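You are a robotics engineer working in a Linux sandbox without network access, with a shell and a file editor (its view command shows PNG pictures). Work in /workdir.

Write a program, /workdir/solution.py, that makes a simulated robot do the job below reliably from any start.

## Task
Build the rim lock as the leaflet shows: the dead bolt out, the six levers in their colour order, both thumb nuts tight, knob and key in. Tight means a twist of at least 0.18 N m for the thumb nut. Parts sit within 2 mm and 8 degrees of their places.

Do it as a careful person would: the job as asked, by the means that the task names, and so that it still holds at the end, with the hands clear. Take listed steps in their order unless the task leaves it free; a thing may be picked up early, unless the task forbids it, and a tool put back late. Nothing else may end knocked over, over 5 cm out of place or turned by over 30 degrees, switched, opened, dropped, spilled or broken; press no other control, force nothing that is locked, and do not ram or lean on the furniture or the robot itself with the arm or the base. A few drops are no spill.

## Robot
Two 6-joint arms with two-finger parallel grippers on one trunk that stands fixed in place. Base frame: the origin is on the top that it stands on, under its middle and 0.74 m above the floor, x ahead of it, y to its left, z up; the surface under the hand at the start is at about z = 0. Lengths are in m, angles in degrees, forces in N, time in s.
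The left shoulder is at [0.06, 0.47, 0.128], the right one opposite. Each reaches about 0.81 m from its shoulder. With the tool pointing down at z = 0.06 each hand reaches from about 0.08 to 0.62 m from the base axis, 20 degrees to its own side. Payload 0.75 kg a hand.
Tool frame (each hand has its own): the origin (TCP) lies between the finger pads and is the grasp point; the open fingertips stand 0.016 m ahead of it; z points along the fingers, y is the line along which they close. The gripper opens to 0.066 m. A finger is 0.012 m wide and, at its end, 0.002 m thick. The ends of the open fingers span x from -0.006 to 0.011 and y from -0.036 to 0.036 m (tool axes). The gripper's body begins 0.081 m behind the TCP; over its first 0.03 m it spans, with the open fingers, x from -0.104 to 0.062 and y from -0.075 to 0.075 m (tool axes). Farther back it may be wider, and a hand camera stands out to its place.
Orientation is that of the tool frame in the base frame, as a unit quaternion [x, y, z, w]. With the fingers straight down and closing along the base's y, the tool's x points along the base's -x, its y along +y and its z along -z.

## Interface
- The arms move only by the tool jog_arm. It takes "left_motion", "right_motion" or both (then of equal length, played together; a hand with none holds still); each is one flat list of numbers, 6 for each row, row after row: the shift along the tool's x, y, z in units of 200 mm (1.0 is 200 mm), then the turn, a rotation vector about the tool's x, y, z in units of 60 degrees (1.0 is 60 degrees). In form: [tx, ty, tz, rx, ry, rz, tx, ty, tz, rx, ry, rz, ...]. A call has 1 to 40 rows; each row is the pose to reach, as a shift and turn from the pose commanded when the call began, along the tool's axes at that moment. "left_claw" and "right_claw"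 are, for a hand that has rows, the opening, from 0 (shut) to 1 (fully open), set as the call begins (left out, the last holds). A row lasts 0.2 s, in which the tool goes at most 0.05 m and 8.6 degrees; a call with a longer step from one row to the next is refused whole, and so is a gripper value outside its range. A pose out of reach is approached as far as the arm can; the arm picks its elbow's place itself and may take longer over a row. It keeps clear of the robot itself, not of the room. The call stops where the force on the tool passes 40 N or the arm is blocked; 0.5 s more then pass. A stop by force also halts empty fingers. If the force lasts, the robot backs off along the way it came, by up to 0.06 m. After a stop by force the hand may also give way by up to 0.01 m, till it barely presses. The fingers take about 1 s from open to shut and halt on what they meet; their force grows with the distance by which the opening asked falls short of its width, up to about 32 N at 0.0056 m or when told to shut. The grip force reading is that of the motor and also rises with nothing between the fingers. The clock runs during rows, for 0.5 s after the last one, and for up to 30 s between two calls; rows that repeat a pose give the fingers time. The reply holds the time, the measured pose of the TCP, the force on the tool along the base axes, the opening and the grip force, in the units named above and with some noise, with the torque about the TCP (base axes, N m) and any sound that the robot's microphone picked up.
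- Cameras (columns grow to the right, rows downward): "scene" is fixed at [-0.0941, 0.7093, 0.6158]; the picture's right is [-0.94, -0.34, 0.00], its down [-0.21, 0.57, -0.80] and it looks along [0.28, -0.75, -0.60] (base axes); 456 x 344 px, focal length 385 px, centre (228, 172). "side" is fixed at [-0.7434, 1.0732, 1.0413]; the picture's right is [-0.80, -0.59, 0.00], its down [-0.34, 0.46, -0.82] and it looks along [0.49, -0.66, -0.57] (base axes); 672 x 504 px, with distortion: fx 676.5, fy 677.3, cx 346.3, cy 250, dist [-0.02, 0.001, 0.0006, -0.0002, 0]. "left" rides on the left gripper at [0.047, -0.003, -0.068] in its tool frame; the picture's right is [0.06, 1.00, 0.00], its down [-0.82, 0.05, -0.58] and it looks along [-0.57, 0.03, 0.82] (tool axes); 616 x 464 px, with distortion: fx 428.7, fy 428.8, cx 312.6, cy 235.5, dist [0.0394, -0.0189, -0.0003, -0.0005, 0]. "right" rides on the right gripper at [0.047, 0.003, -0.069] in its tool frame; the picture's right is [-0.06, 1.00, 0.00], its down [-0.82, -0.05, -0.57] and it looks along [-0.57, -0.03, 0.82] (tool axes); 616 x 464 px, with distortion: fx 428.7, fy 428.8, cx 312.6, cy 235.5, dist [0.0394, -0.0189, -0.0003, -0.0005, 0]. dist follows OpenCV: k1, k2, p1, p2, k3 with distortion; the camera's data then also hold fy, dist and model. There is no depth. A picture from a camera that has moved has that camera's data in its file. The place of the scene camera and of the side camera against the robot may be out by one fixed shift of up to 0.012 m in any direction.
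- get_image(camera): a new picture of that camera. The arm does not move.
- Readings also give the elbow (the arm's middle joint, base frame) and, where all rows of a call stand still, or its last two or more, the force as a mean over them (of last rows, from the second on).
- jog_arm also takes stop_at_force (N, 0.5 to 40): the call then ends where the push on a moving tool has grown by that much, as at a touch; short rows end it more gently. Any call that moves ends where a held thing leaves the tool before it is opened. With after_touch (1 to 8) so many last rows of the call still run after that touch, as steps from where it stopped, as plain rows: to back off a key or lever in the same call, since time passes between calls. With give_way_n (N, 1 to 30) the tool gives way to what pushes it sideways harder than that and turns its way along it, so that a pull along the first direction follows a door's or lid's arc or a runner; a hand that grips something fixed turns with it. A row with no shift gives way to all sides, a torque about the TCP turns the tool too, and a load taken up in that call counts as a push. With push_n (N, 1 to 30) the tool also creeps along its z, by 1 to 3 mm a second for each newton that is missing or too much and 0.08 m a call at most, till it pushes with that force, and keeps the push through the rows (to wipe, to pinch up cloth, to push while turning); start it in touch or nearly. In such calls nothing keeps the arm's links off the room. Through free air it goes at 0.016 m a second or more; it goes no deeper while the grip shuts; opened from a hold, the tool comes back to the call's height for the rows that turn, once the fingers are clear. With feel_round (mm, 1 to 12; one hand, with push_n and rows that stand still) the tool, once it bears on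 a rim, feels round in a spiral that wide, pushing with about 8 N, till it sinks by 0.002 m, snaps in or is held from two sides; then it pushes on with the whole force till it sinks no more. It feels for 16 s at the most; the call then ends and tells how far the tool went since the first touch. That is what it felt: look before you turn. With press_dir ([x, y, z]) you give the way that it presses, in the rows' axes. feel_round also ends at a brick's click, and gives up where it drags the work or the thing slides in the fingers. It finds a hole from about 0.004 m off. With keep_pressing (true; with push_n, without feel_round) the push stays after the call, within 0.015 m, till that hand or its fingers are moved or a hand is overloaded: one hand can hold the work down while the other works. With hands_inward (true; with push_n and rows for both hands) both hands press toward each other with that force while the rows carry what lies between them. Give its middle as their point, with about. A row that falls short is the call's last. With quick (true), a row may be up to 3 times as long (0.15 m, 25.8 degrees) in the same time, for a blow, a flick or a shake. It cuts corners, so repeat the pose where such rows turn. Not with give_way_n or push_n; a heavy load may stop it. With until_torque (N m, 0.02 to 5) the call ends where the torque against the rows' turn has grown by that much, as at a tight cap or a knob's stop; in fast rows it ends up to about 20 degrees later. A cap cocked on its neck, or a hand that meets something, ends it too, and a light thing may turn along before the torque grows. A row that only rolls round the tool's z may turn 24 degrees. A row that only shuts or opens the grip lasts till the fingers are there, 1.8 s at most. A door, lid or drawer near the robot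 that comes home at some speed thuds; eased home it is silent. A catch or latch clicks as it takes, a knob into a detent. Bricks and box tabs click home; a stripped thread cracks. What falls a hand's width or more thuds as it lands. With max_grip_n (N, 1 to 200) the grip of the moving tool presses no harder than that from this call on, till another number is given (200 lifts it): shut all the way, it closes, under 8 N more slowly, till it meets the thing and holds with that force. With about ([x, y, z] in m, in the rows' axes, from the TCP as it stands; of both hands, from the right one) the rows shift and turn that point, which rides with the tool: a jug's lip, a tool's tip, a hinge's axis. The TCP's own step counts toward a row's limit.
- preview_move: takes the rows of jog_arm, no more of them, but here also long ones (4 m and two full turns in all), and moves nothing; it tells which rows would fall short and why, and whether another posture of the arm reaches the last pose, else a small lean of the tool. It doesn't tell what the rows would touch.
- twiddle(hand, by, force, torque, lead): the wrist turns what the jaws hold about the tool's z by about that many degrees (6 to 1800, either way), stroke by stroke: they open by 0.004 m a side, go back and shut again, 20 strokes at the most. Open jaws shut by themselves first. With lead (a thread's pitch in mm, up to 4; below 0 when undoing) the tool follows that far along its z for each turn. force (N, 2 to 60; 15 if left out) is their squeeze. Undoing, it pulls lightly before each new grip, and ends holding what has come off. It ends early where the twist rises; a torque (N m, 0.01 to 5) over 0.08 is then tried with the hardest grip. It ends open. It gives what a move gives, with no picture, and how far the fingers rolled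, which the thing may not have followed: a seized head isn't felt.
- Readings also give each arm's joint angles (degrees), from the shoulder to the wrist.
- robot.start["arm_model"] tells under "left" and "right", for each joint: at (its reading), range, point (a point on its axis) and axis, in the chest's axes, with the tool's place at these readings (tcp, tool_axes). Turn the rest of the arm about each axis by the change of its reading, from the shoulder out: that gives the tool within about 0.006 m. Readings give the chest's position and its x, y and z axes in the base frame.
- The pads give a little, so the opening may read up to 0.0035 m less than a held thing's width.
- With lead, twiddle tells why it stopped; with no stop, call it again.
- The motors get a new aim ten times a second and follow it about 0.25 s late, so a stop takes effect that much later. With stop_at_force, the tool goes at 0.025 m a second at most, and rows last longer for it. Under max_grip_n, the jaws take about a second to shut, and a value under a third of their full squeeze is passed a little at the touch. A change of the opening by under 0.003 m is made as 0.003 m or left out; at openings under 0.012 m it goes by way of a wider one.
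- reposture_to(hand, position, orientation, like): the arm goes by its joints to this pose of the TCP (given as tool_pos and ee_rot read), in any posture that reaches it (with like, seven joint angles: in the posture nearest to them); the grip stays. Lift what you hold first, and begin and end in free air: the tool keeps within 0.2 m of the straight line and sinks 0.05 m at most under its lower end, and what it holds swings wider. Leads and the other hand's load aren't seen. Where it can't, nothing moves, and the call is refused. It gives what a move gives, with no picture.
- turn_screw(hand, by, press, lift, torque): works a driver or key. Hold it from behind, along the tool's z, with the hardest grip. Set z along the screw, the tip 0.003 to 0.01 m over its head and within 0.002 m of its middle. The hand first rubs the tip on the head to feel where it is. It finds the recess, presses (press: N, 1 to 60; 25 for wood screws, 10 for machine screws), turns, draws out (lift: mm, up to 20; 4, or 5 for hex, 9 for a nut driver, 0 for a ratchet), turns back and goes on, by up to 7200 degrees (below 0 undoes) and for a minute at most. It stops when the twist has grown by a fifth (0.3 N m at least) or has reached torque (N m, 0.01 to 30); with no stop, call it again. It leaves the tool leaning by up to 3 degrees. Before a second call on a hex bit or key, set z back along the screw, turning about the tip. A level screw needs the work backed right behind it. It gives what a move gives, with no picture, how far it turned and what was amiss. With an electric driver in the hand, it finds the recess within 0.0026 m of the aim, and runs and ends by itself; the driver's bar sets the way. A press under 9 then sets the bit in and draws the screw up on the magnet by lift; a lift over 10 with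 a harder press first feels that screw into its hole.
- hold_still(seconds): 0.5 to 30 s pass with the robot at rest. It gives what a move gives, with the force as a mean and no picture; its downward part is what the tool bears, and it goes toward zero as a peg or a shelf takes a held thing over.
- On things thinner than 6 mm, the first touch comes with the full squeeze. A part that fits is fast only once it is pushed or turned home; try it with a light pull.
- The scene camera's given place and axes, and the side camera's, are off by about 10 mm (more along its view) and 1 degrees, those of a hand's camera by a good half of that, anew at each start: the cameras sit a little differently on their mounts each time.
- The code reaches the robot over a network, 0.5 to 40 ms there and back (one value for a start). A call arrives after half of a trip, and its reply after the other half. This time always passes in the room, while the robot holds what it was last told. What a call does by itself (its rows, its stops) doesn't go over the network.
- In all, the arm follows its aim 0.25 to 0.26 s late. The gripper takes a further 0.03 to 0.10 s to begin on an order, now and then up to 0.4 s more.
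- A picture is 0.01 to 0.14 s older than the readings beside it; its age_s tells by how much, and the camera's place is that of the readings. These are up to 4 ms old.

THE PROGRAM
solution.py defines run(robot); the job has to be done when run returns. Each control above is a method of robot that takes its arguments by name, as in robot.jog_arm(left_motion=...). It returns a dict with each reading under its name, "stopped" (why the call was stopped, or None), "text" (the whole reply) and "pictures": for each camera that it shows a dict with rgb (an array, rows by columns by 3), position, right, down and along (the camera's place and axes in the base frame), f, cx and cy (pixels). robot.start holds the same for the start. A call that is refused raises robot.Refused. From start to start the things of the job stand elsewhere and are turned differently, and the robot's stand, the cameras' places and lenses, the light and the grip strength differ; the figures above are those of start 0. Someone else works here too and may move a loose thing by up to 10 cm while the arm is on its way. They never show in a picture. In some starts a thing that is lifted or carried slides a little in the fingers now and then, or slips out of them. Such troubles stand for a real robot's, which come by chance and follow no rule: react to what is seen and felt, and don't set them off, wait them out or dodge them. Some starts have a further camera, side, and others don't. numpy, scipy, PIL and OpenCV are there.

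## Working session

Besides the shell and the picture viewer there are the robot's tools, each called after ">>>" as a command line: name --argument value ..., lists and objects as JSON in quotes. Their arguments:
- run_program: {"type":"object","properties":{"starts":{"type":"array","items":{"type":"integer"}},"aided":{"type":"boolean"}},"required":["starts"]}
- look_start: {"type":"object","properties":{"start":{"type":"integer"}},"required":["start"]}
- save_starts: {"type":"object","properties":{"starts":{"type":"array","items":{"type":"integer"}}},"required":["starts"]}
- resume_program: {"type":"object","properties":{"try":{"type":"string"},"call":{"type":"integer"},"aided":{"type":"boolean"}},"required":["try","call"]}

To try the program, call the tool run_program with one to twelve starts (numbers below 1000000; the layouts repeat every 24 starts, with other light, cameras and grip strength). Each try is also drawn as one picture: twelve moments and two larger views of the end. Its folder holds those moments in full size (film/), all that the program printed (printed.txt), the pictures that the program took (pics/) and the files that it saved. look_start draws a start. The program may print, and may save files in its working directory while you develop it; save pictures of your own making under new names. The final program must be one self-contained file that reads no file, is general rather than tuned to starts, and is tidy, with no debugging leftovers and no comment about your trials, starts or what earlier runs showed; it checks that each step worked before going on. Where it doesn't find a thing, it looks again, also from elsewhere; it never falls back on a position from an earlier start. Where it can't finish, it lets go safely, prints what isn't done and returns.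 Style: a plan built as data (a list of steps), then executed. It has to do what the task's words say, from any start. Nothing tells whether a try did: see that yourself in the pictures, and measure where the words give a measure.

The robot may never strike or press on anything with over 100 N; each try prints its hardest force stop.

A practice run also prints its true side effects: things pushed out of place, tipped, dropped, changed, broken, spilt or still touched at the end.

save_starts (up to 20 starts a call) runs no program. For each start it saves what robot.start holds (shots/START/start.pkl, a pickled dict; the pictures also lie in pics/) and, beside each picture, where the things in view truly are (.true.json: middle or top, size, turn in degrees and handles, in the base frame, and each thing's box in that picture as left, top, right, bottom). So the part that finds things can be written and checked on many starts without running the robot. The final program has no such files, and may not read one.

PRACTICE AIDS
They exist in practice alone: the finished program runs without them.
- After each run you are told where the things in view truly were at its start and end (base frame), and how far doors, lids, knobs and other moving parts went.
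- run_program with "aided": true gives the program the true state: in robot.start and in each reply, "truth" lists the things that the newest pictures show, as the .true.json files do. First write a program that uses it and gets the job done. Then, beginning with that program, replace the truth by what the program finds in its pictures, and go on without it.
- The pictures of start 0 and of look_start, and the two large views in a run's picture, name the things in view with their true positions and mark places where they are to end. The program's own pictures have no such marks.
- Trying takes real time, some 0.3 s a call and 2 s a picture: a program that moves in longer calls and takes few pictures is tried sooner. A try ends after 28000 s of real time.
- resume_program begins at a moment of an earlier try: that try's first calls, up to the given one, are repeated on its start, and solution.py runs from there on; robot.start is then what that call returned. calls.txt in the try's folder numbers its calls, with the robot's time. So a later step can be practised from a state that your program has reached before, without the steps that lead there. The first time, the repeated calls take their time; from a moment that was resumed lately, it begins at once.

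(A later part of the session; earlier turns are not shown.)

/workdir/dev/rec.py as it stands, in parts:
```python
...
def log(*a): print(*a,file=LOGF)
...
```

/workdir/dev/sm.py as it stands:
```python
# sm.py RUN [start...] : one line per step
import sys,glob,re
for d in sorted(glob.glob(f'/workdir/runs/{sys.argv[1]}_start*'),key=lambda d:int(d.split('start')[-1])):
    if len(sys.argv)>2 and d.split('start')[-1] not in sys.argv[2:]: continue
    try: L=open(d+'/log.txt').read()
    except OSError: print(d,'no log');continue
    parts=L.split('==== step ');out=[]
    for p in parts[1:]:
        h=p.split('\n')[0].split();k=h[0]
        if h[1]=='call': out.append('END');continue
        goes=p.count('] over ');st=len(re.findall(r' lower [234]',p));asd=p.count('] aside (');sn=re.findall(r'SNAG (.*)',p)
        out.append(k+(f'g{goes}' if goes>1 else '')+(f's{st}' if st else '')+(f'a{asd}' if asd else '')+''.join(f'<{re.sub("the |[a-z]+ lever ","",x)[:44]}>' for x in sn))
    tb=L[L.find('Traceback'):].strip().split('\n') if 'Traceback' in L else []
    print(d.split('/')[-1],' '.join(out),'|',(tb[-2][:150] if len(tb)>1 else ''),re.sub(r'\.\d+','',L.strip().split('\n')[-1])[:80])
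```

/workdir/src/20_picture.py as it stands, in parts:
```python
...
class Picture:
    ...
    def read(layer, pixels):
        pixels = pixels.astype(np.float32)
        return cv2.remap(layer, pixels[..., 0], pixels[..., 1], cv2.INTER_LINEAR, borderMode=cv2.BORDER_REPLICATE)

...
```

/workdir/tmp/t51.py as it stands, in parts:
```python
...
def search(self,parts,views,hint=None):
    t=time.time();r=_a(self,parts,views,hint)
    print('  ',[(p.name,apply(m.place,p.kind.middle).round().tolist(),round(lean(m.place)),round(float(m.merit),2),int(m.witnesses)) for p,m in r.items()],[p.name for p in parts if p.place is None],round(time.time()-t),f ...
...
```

```bash
cd /workdir; python3 dev/sm.py 045 | cut -c1-700; for s in 1007 1013 1026 1031; do mkdir -p keep/045_start$s; cp runs/045_start$s/pics/* keep/045_start$s/; done; sed -n '/==== step 10 /,/==== step 11 /p' runs/045_start1026/log.txt | cut -c1-200 | head -40; tail -8 runs/045_start1026/log.txt | cut -c1-200
```

```text
045_start1007 0 1 2s2 3s3 4 5s2 6<INJECT><there is no way to take green lever><there is no way to take green lever><there is no way to take green lever><there is no way to take green lever><there is no way to take green lever><there is no way to take green lever><there is no way to take green lever><there is no way to take green lever><there is no way to take green lever><there is no way to take green lever><there is no way to take green lever><there is no way to take green lever><there is no way to take green lever><there is no way to take green lever><there is no way to take green lever><there is no way to take green lever><there is no way to take green lever><GAVE UP> 7g17s10<does not sit
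045_start1013 0 1 2s3<arm was stopped: stopped in row 9 (left hand> 3 4s1 5 6 7s1<arm was stopped: stopped in row 8 (left hand> 8s1a1<INJECT> 9<INJECT> 10s3<INJECT> 11 12a11<INJECT><fingers did not get to latch spring><fingers did not get to latch spring><fingers did not get to latch spring><arm was stopped: stopped in row 2 (left hand><fingers did not get to latch spring><fingers did not get to latch spring><arm was stopped: stopped in row 3 (left hand><fingers did not get to latch spring><fingers did not get to latch spring><fingers did not get to latch spring><fingers did not get to latch spring><fingers did not get to latch spring><fingers did not get to latch spring><fingers did not get
045_start1026 0 1 2s2 3 4s4 5s3 6s2 7s2 8s1<INJECT> 9<INJECT> 10<INJECT><there is no way to take latch><there is no way to take latch><there is no way to take latch><there is no way to take latch><there is no way to take latch><there is no way to take latch><there is no way to take latch><there is no way to take latch><there is no way to take latch><there is no way to take latch><there is no way to take latch><there is no way to take latch><there is no way to take latch><there is no way to take latch><there is no way to take latch><there is no way to take latch><there is no way to take latch><GAVE UP> 11<GAVE UP> END | ==== step 22 call 509 cpu 272 real 1412
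045_start1031 0a3<INJECT><fingers did not get to dead bolt><fingers did not get to dead bolt><fingers did not get to dead bolt><fingers did not get to dead bolt><fingers did not get to dead bolt><fingers did not get to dead bolt> 1 2 3 4 5s1 6 7 8a1<key bush is not where it was> 9<INJECT> 10s1a3<INJECT><arm was stopped: stopped in row 18 (right ha> 11 12s1<INJECT> 13 14s4 15 16 17 18<INJECT> 19 20g7s21a1<INJECT><key does not go in> 21<INJECT> END |  cpu 761 real 5130
==== step 10 latch call 379 cpu 81 real 973
[379 p65] move ('right', np.float64(3.5), 40, 0, 32, 9.5, 0, 0)
[379 p65] - None
[382 p66] latch 0.72 528 [ 0.65  0.32  0.5   0.05 -0.   -0.08]
[386 p66] before grip [ 0.29 -0.08  0.2   0.2  -0.59 -0.16] 0 [-0.7 -0.1  0.9]
[388 p66] after grip [ 0.35 -0.26  0.25  0.3  -0.56 -0.1 ] 25.3
[390 p66] INJECT 0.16 [-3.09  4.26] [ 122.63 -196.97   99.23]
[394 p66] SNAG INJECT
[399 p67] inspect latch 1 False False False
[402 p68] inspect latch 2 0.66 [ 146.95 -192.25   29.95 -161.11   79.37   -1.37] 2
[402 p68] SNAG there is no way to take the latch
[406 p69] inspect latch 1 False False False
[408 p70] inspect latch 2 0.66 [ 147.23 -191.82   30.13  161.09  -79.66    0.86] 2
[408 p70] SNAG there is no way to take the latch
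[412 p71] inspect latch 1 False False False
[415 p72] inspect latch 2 0.55 [ 147.61 -192.21   29.97  161.03  -79.68    0.81] 2
[415 p72] SNAG there is no way to take the latch
[419 p73] inspect latch 1 False False False
[421 p74] inspect latch 2 0.64 [ 148.03 -192.4    30.8   160.98  -79.5     1.44] 2
[421 p74] SNAG there is no way to take the latch
[425 p75] inspect latch 1 False False False
[428 p76] inspect latch 2 0.62 [ 147.58 -191.74   29.67  160.99  -79.49    1.15] 2
[428 p76] SNAG there is no way to take the latch
[432 p77] inspect latch 1 False False False
[434 p78] inspect latch 2 0.65 [ 147.1  -191.73   30.27  161.14  -79.61    0.64] 2
[434 p78] SNAG there is no way to take the latch
[438 p79] inspect latch 1 False False False
[441 p80] inspect latch 2 0.53 [ 147.58 -192.54   30.28  161.12  -79.63    1.26] 2
[441 p80] SNAG there is no way to take the latch
[445 p81] inspect latch 1 False False False
[447 p82] inspect latch 2 0.6 [ 148.39 -192.89   31.08  161.06  -79.48    1.15] 2
[447 p82] SNAG there is no way to take the latch
[451 p83] inspect latch 1 False False False
[454 p84] inspect latch 2 0.62 [ 147.35 -191.8    29.89  160.93  -79.48    1.1 ] 2
[454 p84] SNAG there is no way to take the latch
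[458 p85] inspect latch 1 False False False
[460 p86] inspect latch 2 0.65 [ 147.06 -192.     30.31  161.16  -79.65    0.79] 2
[460 p86] SNAG there is no way to take the latch
[464 p87] inspect latch 1 False False False
[467 p88] inspect latch 2 0.56 [ 147.54 -192.55   30.3   160.94  -79.84    0.9 ] 2
  File "solution.py", line 2326, in look_at_seat
    point = apply(self.bench.case.place @ seat, part.kind.patch).mean(axis=0)
                  ~~~~~~~~~~~~~~~~~~~~~~^~~~~~
ValueError: matmul: Input operand 1 does not have enough dimensions (has 0, gufunc core with signature (n?,k),(k,m?)->(n?,m?) requires 1)

[509 p100] SNAG GAVE UP
==== step 22 call 509
cpu 272.3155245 real 1412.8967590332031
```

```bash
cd /workdir && sed -n '/==== step 7 /,/==== step 8 /p' runs/045_start1013/log.txt | cut -c1-170 | head -60
```

```text
==== step 7 purple lever call 251 cpu 54 real 497
[251 p49] move ('left', np.float64(0.2), 38, 0, 30, 0, 0, 0)
[251 p49] - None
[254 p50] purple lever 0.86 124 [-0.09 -0.15  0.11  0.11  0.   -0.14]
[258 p50] before grip [-0.26  0.47  0.03 -0.18 -0.45 -0.  ] 0 [ 0.4  0.3 -0.7]
[260 p50] after grip [-0.52  0.64  0.03 -0.24 -0.53  0.01] 22.7
   call 261 jog_arm stopped in row 8 (left hand): the held thing left the tool; the commanded pose is now the measured one stopped in row 8 (left hand): the held thing le
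[262 p50] SNAG the arm was stopped: stopped in row 8 (left hand): the held thing left the tool; the commanded pose is now the measured one
[267 p51] inspect purple lever 1 False False False
[270 p52] inspect purple lever 2 0.8 [170.   309.66  22.5    2.27   1.67 -92.71] 2
[270 p52] move ('left', np.float64(0.2), 38, 0, 30, 0, 0, 0)
[270 p52] - None
[274 p53] purple lever 0.82 132 [ 0.18  0.07 -0.47  0.13  0.41 -0.05]
[278 p53] before grip [ 0.37  0.34  0.15 -0.28 -0.49 -0.05] 0 [ 0.5 -0.8 -2.2]
[280 p53] after grip [-0.34  0.69  0.24 -0.37 -0.67 -0.06] 22.7
[283 p54] in hand 0.87 114 [ 0.35 -0.14 -0.84  0.06  2.42  0.45]
[283 p54] case 0.67 335 [-0.17  0.1   0.15 -0.03  0.05  0.08]
[288 p54] over [-1.19 -0.24 -9.23 -0.52 -1.26 -0.04] 0
[289 p54]   lower 0 [-0.15  0.3  -6.55 -0.41 -1.34 -0.06] [ 0.5 -1.3  1.6]
[290 p54]   lower 0 [ 0.44  0.6  -4.77 -0.33 -1.62 -0.05] [-0.1  3.2 -0.3]
[291 p54]   lower 0 [ 0.07  0.32 -4.01 -0.36 -1.55 -0.06] [0.1 1.9 1. ]
[292 p54]   lower 1 [ 0.07  0.32 -4.01 -0.36 -1.55 -0.06] [0.3 1.7 0.6]
[294 p54]   lower 2 [ 0.3   0.24 -2.29 -0.47 -1.44 -0.02] [ 0.9 -3.8  0.4]
[295 p54]   lower 0 [ 0.18  0.27 -1.27 -0.57 -1.   -0.02] [ 1.9 -4.3  3.8]
[299 p55] case 0.68 326 [-0.04 -0.33  0.07 -0.03 -0.15 -0.03]
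[299 p55] purple lever 0.82 137 [0.03 0.18 0.35 0.05 0.55 0.24]
[299 p55] seated [0.04 0.28 0.11 0.05 0.55 0.24] 0.5
  truth purple-marked lever [0.179, 0.006, 0.027] -89.0 0
==== step 8 key bush call 299 cpu 57 real 591
```

```bash
cd /workdir && cat dev/pv.py; python3 dev/pv.py 045_start1026 67o 68o 69 70; cp tmp/a.png tmp/b.png; sed -n '/==== step 6 /,/==== step 7 /p' runs/045_start1007/log.txt | cut -c1-170 | head -16;  sed -n '/==== step 12 /,/==== step 13 /p' runs/045_start1013/log.txt | cut -c1-150 | grep -v "False False\|call " | head -60
```

```text
# pv.py run idx... : pictures of a run with believed places overlaid (append r for raw)
exec(open('/workdir/dev/data.py').read())
K=kinds();D=load(sys.argv[1]);ims=[];lab=[]
for a in sys.argv[2:]:
    k=int(a.rstrip('rzo'));p=D[k];pic=Picture(p);items=[]
    if 'o' in a:
        items=[(K[n].shape if n in K else case_shape(),inv(p['cam'])@M) for n,M in p['places'] if M is not None and (n in K or n=='case') and not(p['held'] and p['held'][0]==n) and np.linalg.norm((inv(p['cam'])@M)[:3,3])<250]
        if p['held']: items.append((K[p['held'][0]].shape,inv(p['Y'])@p['held'][1]))
    ims.append(overlay(pic,items,2,(130,40,490,312) if 'z' in a else None));lab.append(a)
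n=len(ims);cols=1 if n==1 else 2 if n<=4 else 3;w=1500//cols if n>1 else 1100
cv2.imwrite('/workdir/tmp/a.png',fitmont(ims,cols,w,w*3//4,lab))
==== step 6 green lever call 222 cpu 52 real 461
[222 p45] move ('left', np.float64(0.6), 38, 0, 30, 1.5, 0, 0)
[222 p45] - None
[225 p46] green lever 0.91 140 [ 0.43 -1.19  0.82 -0.05 -0.11 -0.27]
[228 p46] before grip [-0.3   0.2  -0.09 -0.05 -0.45 -0.01] 0 [0.8 1.  1.1]
[230 p46] after grip [ 0.03  0.13 -0.1  -0.02 -0.36 -0.04] 22.8
[232 p46] INJECT 1 [10.88 -3.05] [177.51 -27.33 139.35]
[236 p46] SNAG INJECT
[241 p47] case 0.7 1132 [-1.19 -0.81  0.62 -0.14  0.13  0.24]
[241 p47] green lever 0.52 311 [ 0.42 -0.38 -1.41 -0.76 -0.28  0.88]
[243 p48] inspect green lever 1 False False False
[246 p49] inspect green lever 2 0.54 [160.12  25.03  22.02  42.41 -41.06 -81.44] 2
[246 p49] SNAG there is no way to take the green lever
[250 p50] inspect green lever 1 False False False
[253 p51] inspect green lever 2 0.54 [160.02  25.21  22.21  42.41 -40.87 -81.46] 2
[253 p51] SNAG there is no way to take the green lever
[500 p84] move ('right', np.float64(0.8), 23, 0, 15, 0, 0, 12)
[500 p84] - None
[504 p85] latch spring 0.52 114 [-0.25  0.56 -0.   -0.   -0.25  0.39]
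[513 p85] before grip [-0.96  0.17 -0.18  0.27 -1.09 -0.  ] 0 [-0.8  0.3 -0.7]
[515 p85] after grip [-1.73  0.3   0.23  0.2  -1.25 -0.14] 7.6
[517 p85] INJECT 0.75 [-0.08  5.38] [145.85 -36.03 100.8 ]
[521 p85] SNAG INJECT
[528 p87] inspect latch spring 2 0.45 [158.52 -26.14  23.12  16.33  -4.82 131.48] 2
[528 p87] move ('left', np.float64(10.0), 14.0, 2, 15, 0, 2, 17)
[528 p87] - None
[531 p88] latch spring 0.45 124 [-7.59 -0.23 -5.1  -0.35  1.82 -0.79]
[540 p88] before grip [ 2.98  2.35 12.19 -0.94  1.2   0.05] 2 [-1.5 11.7 23.2]
[540 p88] SNAG the fingers did not get to the latch spring
[548 p90] inspect latch spring 2 0.51 [166.26 -35.15  12.76  12.71 -13.02 127.54] 2
[548 p90] move ('left', np.float64(8.1), 14.0, 0, 15, 0, 7, 17)
[548 p90] - None
[552 p91] latch spring 0.42 90 [-0.73  0.26  0.41  1.4   0.81  0.35]
[565 p91] before grip [ 5.32  5.78 13.6  -1.28  2.88 -0.1 ] 0 [-2.   8.9 27.4]
[565 p91] SNAG the fingers did not get to the latch spring
[573 p93] inspect latch spring 2 0.58 [166.09 -48.84  12.44   2.01   3.5  125.67] 1
[575 p94] inspect latch spring 3 0.57 [166.56 -49.34  13.06  -2.17   5.7  126.18] 1
[577 p95] inspect latch spring 4 0.57 [166.96 -49.68  13.77  -6.51   7.57 126.69] 1
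[579 p96] inspect latch spring 5 0.59 [155.32 -35.2   14.11   0.51   6.5  125.74] 3
[579 p96] move ('left', np.float64(5.5), 14.0, 0, 15, 0, 5, 12)
[579 p96] - None
[584 p97] latch spring 0.54 97 [-0.37 -1.05  0.35  0.43 -0.21  0.1 ]
[594 p97] before grip [ 2.81 -0.88  6.12 -1.75  1.59 -0.11] 0 [-0.2 14.3 18.7]
[594 p97] SNAG the fingers did not get to the latch spring
[602 p99] inspect latch spring 2 0.25 [156.41 -34.86  14.38   0.99   6.85 125.81] 0
[604 p100] inspect latch spring 3 0.44 [155.31 -35.    14.57   4.42   4.32 125.1 ] 1
[606 p101] inspect latch spring 4 0.42 [153.18 -30.51   9.38   5.11 -28.   -53.16] 3
[606 p101] move None
[606 p101] aside ('left', np.float64(13.4), 18.0, 0, 15, 1.5, 19, 12)
[611 p102] latch spring 0.8 17 [-0.32  1.53  0.14  0.18  0.01 -0.16]
[618 p102] SNAG the arm was stopped: stopped in row 2 (left hand): the force on the tool passed its limit at 40 N (the readings are from after the sto
[626 p104] inspect latch spring 2 0.68 [158.44 -37.02  14.66   6.37  -3.08 124.98] 1
[628 p105] inspect latch spring 3 0.67 [160.11 -39.89  11.92   9.12  -3.56 125.12] 2
[628 p105] move ('right', np.float64(11.9), 14.0, 2, 15, 0, 13, 17)
[628 p105] - None
[632 p106] latch spring 0.48 58 [ 1.27  0.88 -1.03 -0.3  -1.79  0.21]
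[641 p106] before grip [-1.86  0.05  7.37  0.94 -0.91  0.3 ] 2 [-1.  -2.5 20.4]
[641 p106] SNAG the fingers did not get to the latch spring
[648 p108] inspect latch spring 2 0.49 [157.11 -36.28  14.19   6.56  -7.69 125.41] 1
[650 p109] inspect latch spring 3 0.41 [150.52 -28.19  13.64   0.56  -5.86 126.21] 2
[652 p110] inspect latch spring 4 0.46 [156.37 -35.26  15.87  -6.    -2.   126.95] 3
[656 p111] inspect latch spring 5 0.56 [156.34 -36.02  14.14  -1.53  -3.63 126.34] 3
[656 p111] move ('right', np.float64(5.3), 14.0, 0, 15, 0, 9, 12)
[656 p111] - None
[661 p112] latch spring 0.49 110 [ 0.31 -0.51  0.13 -0.04  0.04  0.25]
[671 p112] before grip [ 0.21  1.64  7.72 -1.08  2.26 -0.05] 0 [ 0.6 -5.9 22. ]
[671 p112] SNAG the fingers did not get to the latch spring
[680 p114] inspect latch spring 2 0.72 [157.5  -35.5   15.31   0.27  -4.71 125.75] 2
[680 p114] move ('left', np.float64(5.5), 14.0, 0, 15, 0, 9, 12)
[680 p114] - None
[684 p115] latch spring 0.49 80 [ 1.34 -0.04  0.73 -1.27  1.65  0.1 ]
[697 p115] SNAG the arm was stopped: stopped in row 3 (left hand): the force on the tool passed its limit at 40 N (the readings are from after the sto
[707 p117] inspect latch spring 2 0.67 [156.46 -35.28  15.08  -0.    -0.54 125.53] 1
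[710 p118] inspect latch spring 3 0.45 [156.66 -35.62  15.46 -10.37 -24.69 123.7 ] 2
[712 p119] inspect latch spring 4 0.44 [155.15 -33.66  12.59 -11.   -24.89 123.2 ] 2
[714 p120] inspect latch spring 5 0.48 [155.81 -35.85  15.05   1.3   -1.39 125.36] 3
```

View /workdir/tmp/b.png

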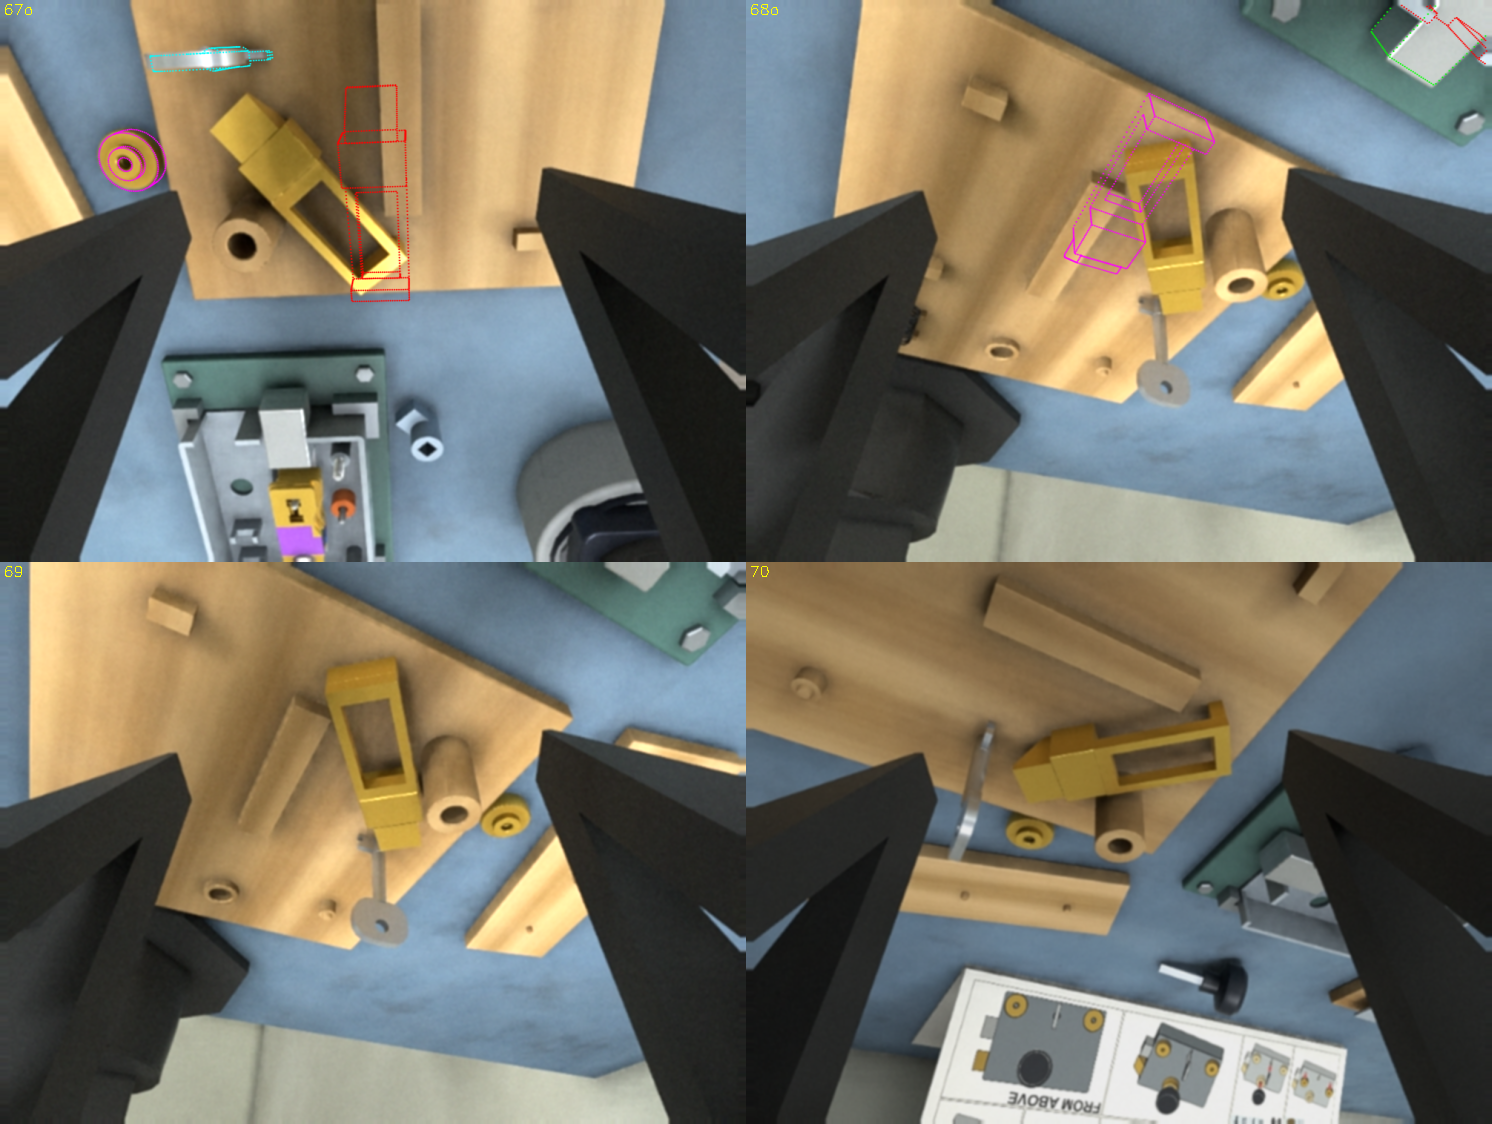

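```bash
cd /workdir && python3 dev/pv.py 045_start1007 47z 48z 49z 50oz; cp tmp/a.png tmp/b.png;  python3 dev/pv.py 045_start1013 86z 87z 88oz 89z 90z 91oz 95z 96z 97oz
```

```text
(no output)
```

View /workdir/tmp/b.png

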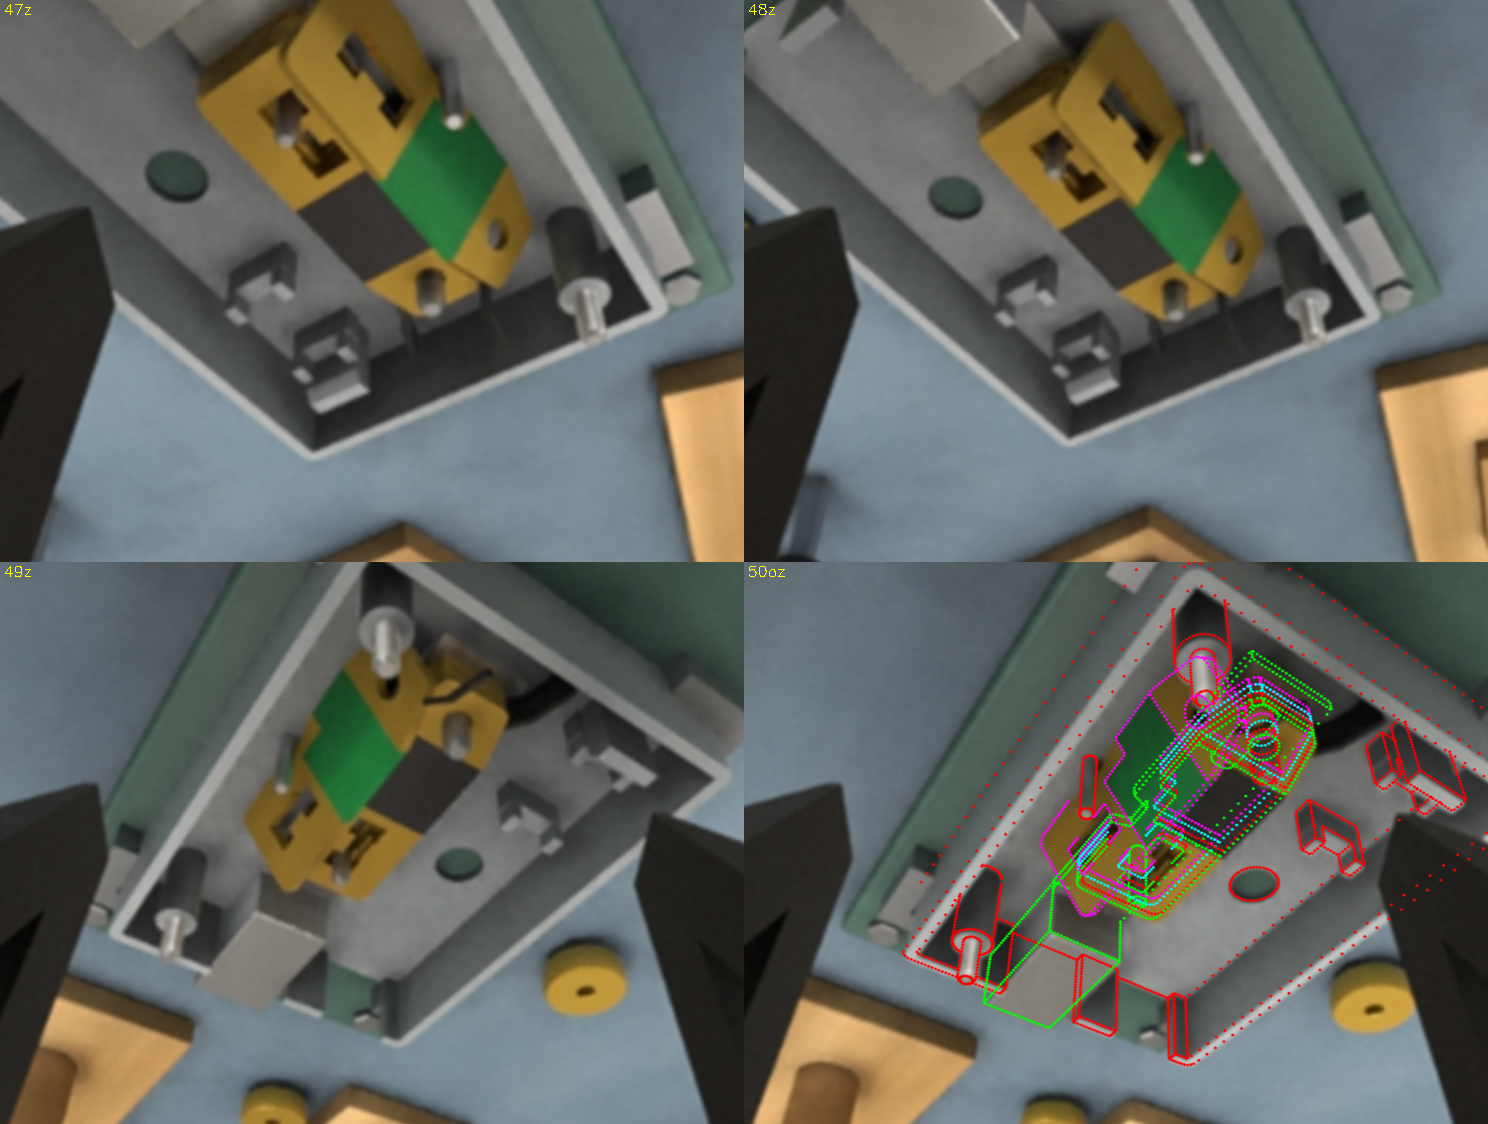

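View /workdir/tmp/a.png

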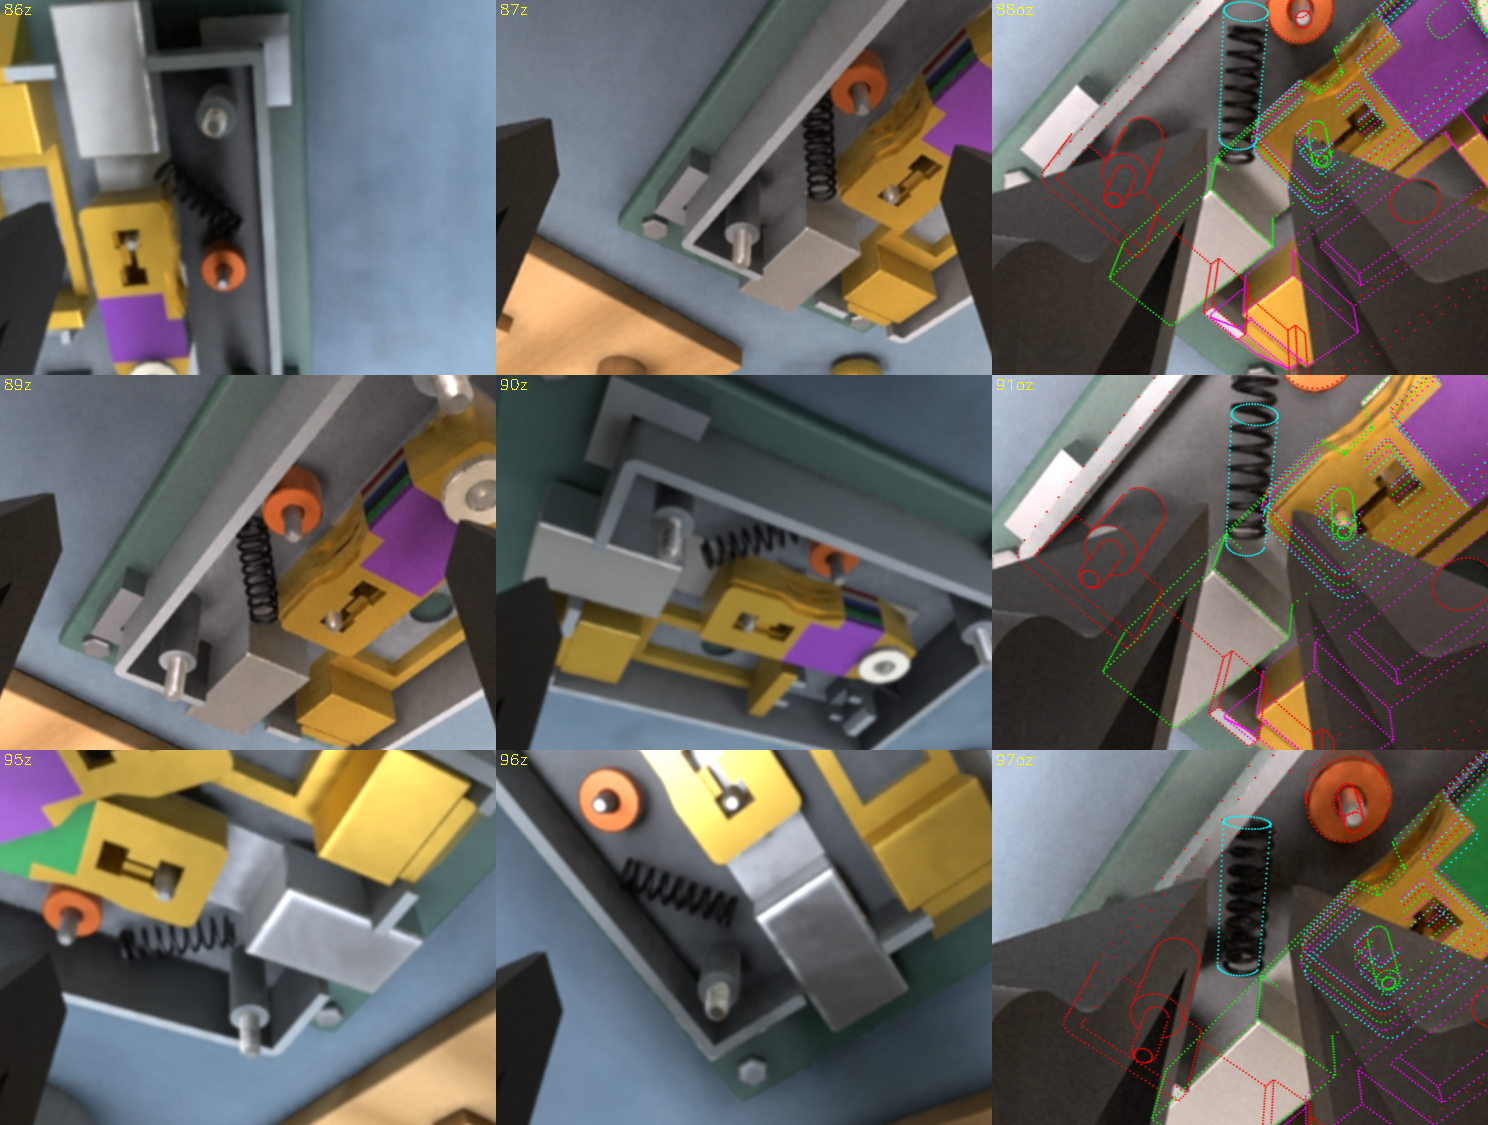

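```bash
cd /workdir && sed -n '/==== step 0 /,/==== step 1 /p' runs/045_start1031/log.txt | cut -c1-150 | grep -v "False False\|call " | head -44; python3 dev/pv.py 045_start1031 31z 32z 33oz 36oz; python3 - <<'EOF'
import glob,re
for f in sorted(glob.glob('/workdir/runs/0[2-4]*/log.txt')):
    L=open(f).read().split('\n')
    for i,l in enumerate(L):
        if 'SNAG' in l and ('left the tool' in l or 'slipped' in l):
            nxt=[x for x in L[i+1:i+9] if 'inspect' in x and 'False' not in x and 'None' not in x]
            m=nxt and re.search(r'inspect (\D+) \d [\d.]+ \[(.*?)\]',nxt[0])
            if m: print(m[1],[round(float(x)) for x in m[2].split()][:5],end='; ')
EOF
```

```text
[65 p27] move ('right', np.float64(1.6), 35.4, 0, 25.4, 0, 0, 0)
[65 p27] - None
[70 p28] dead bolt 0.79 383 [-0.48 -2.02  1.91 -0.13  0.3   0.49]
[76 p28] before grip [-0.97 -0.08  0.23 -0.5  -0.9   0.42] 0 [ 0.1 -0.8 -1.4]
[78 p28] after grip [-0.41 -0.14  0.37 -0.56 -0.75  0.36] 21.3
[80 p28] INJECT 1 [7.01 1.2 ] [178.8  -52.01  89.14]
[84 p28] SNAG INJECT
[89 p29] case 0.71 1451 [ 0.27 -1.64 -0.29 -0.14  0.    0.1 ]
[89 p29] dead bolt 0.13 335 [-1.31  2.26  0.33  0.11  0.82  2.92]
[94 p31] inspect dead bolt 2 0.64 [172.73 -26.4   24.72  25.46 -29.86 -73.18] 2
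[94 p31] move ('right', np.float64(7.3), 35.4, 0, 25.4, 0, 37, 0)
[94 p31] - None
[99 p32] dead bolt 0.86 365 [-2.58 -0.77  1.83 -0.05  0.88  0.09]
[112 p32] before grip [ 7.44 -3.32 12.65 -0.37  1.77  0.59] 0 [-13.   -6.2  23.5]
[112 p32] SNAG the fingers did not get to the dead bolt
[121 p34] inspect dead bolt 2 0.69 [173.84 -24.76  25.36  25.24 -29.45 -73.38] 2
[121 p34] move ('left', np.float64(7.5), 35.4, 0, 25.4, 0, 36, 0)
[121 p34] - None
[125 p35] dead bolt 0.69 234 [ 0.95 -0.54  0.71  0.27 -0.05 -0.06]
[136 p35] before grip [ 3.06  4.39 11.77 -1.06  3.64 -0.88] 0 [-8.4 -0.9 14.3]
[136 p35] SNAG the fingers did not get to the dead bolt
[144 p37] inspect dead bolt 2 0.71 [174.07 -23.75  25.89  25.47 -29.36 -73.42] 2
[144 p37] move ('left', np.float64(9.9), 26.4, 0, 25.4, 0, 36, 0)
[144 p37] - None
[149 p38] dead bolt 0.77 321 [ 1.41 -0.92 -0.44  0.14 -0.2   0.02]
[162 p38] before grip [-2.69  5.39  9.67 -1.61 -2.65 -0.08] 0 [-5.1 17.9 25.1]
[162 p38] SNAG the fingers did not get to the dead bolt
[172 p40] inspect dead bolt 2 0.7 [174.82 -25.8   26.73  29.38 -32.45 -72.66] 2
[172 p40] move None
[172 p40] aside ('right', np.float64(23.9), 22.5, 2, 23.5, 0, 50, 46)
[176 p41] dead bolt 0.62 206 [ 0.8  -2.03 -2.59  0.05 -0.32  0.31]
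[184 p41] before grip [ 0.25 -2.79 -3.15 -0.62 -0.69 -0.04] 2 [-1.5 -1.  -1.9]
[184 p41] SNAG the fingers did not get to the dead bolt
[193 p43] inspect dead bolt 2 0.69 [173.76 -25.77  25.68  24.81 -29.48 -74.24] 2
[193 p43] move ('right', np.float64(10.6), 35.4, 0, 25.4, 0, 36, 0)
[193 p43] - None
[197 p44] dead bolt 0.73 194 [-1.16 -1.38  0.89 -0.01 -0.1   0.03]
[210 p44] before grip [-5.15  4.25 12.19  0.24 -2.41  0.78] 0 [-13.   -7.7  24.1]
[210 p44] SNAG the fingers did not get to the dead bolt
[221 p46] inspect dead bolt 2 0.71 [174.4  -24.12  26.32  24.87 -29.6  -74.5 ] 2
[221 p46] move ('right', np.float64(16.8), 26.4, 0, 25.4, 0, 36, 0)
[221 p46] aside ('right', np.float64(19.6), 26.4, 0, 27.4, 0, 36, 0)
[224 p47] dead bolt 0.81 390 [-1.75 -1.88  0.21  0.1   0.71  0.13]
[237 p47] before grip [ 1.65  6.3   6.63 -1.29  0.85 -0.42] 0 [ -2.6 -10.7  25.9]
thumb nut [240, -135, 0, 0, -1]; white lever [629, -559, 6, -20, 56]; latch [239, 52, 0, 0, 0]; latch [179, 193, 20, 0, 0]; follower [134, 58, 20, 76, -55]; latch [102, -199, 19, -1, 0]; cover [271, 55, 21, -11, 19]; thumb nut [349, -240, 1, 1, -1]; thumb nut [144, 36, 36, 0, 0]; thumb nut [146, 36, 36, -1, 0]; thumb nut [144, 35, 36, 0, 0]; thumb nut [144, 35, 36, 0, 0]; thumb nut [146, 36, 36, -1, 0]; thumb nut [144, 35, 36, -1, 0]; thumb nut [147, -56, 36, -1, 0]; thumb nut [146, -58, 36, -1, 0]; thumb nut [147, -56, 36, -1, 0]; thumb nut [147, -57, 37, -1, 0]; thumb nut [147, -56, 36, -1, 0]; thumb nut [147, -56, 36, -1, 0]; thumb nut [199, -23, 48, 0, 0]; thumb nut [102, -15, 12, 52, 26]; thumb nut [145, 56, 36, -1, -2]; thumb nut [145, 56, 36, 1, 0]; thumb nut [145, 56, 36, 0, 0]; thumb nut [145, 56, 36, 0, 0]; thumb nut [145, 56, 36, 0, 0]; thumb nut [28, -130, 12, -1, -1]; key [306, -58, 5, 122, 12]; key [314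, -68, 4, 32, -86]; thumb nut [183, 322, 14, -2, -1]; thumb nut [147, -56, 36, -1, 0]; thumb nut [346, -362, 2, 1, 0]; cover [280, 179, 22, 0, 0]; thumb nut [144, -38, 36, 0, 1]; thumb nut [144, -40, 36, 0, 1]; thumb nut [189, -43, 36, 0, 1]; packing washer [156, 66, 29, 34, -14]; dead bolt [55, -206, 19, 0, 1]; cover [256, 87, 29, -6, 6]; white lever [52, 320, 23, 2, 1]; purple lever [169, 233, 13, 0, 0]; follower [201, 55, 7, -89, 17]; purple lever [174, 25, 29, -15, 15]; red lever [109, 214, 23, 2, 2]; purple lever [170, 310, 22, 2, 2]; thumb nut [311, -88, 0, 0, -1]; latch [324, -97, 16, -18, -178]; 
```

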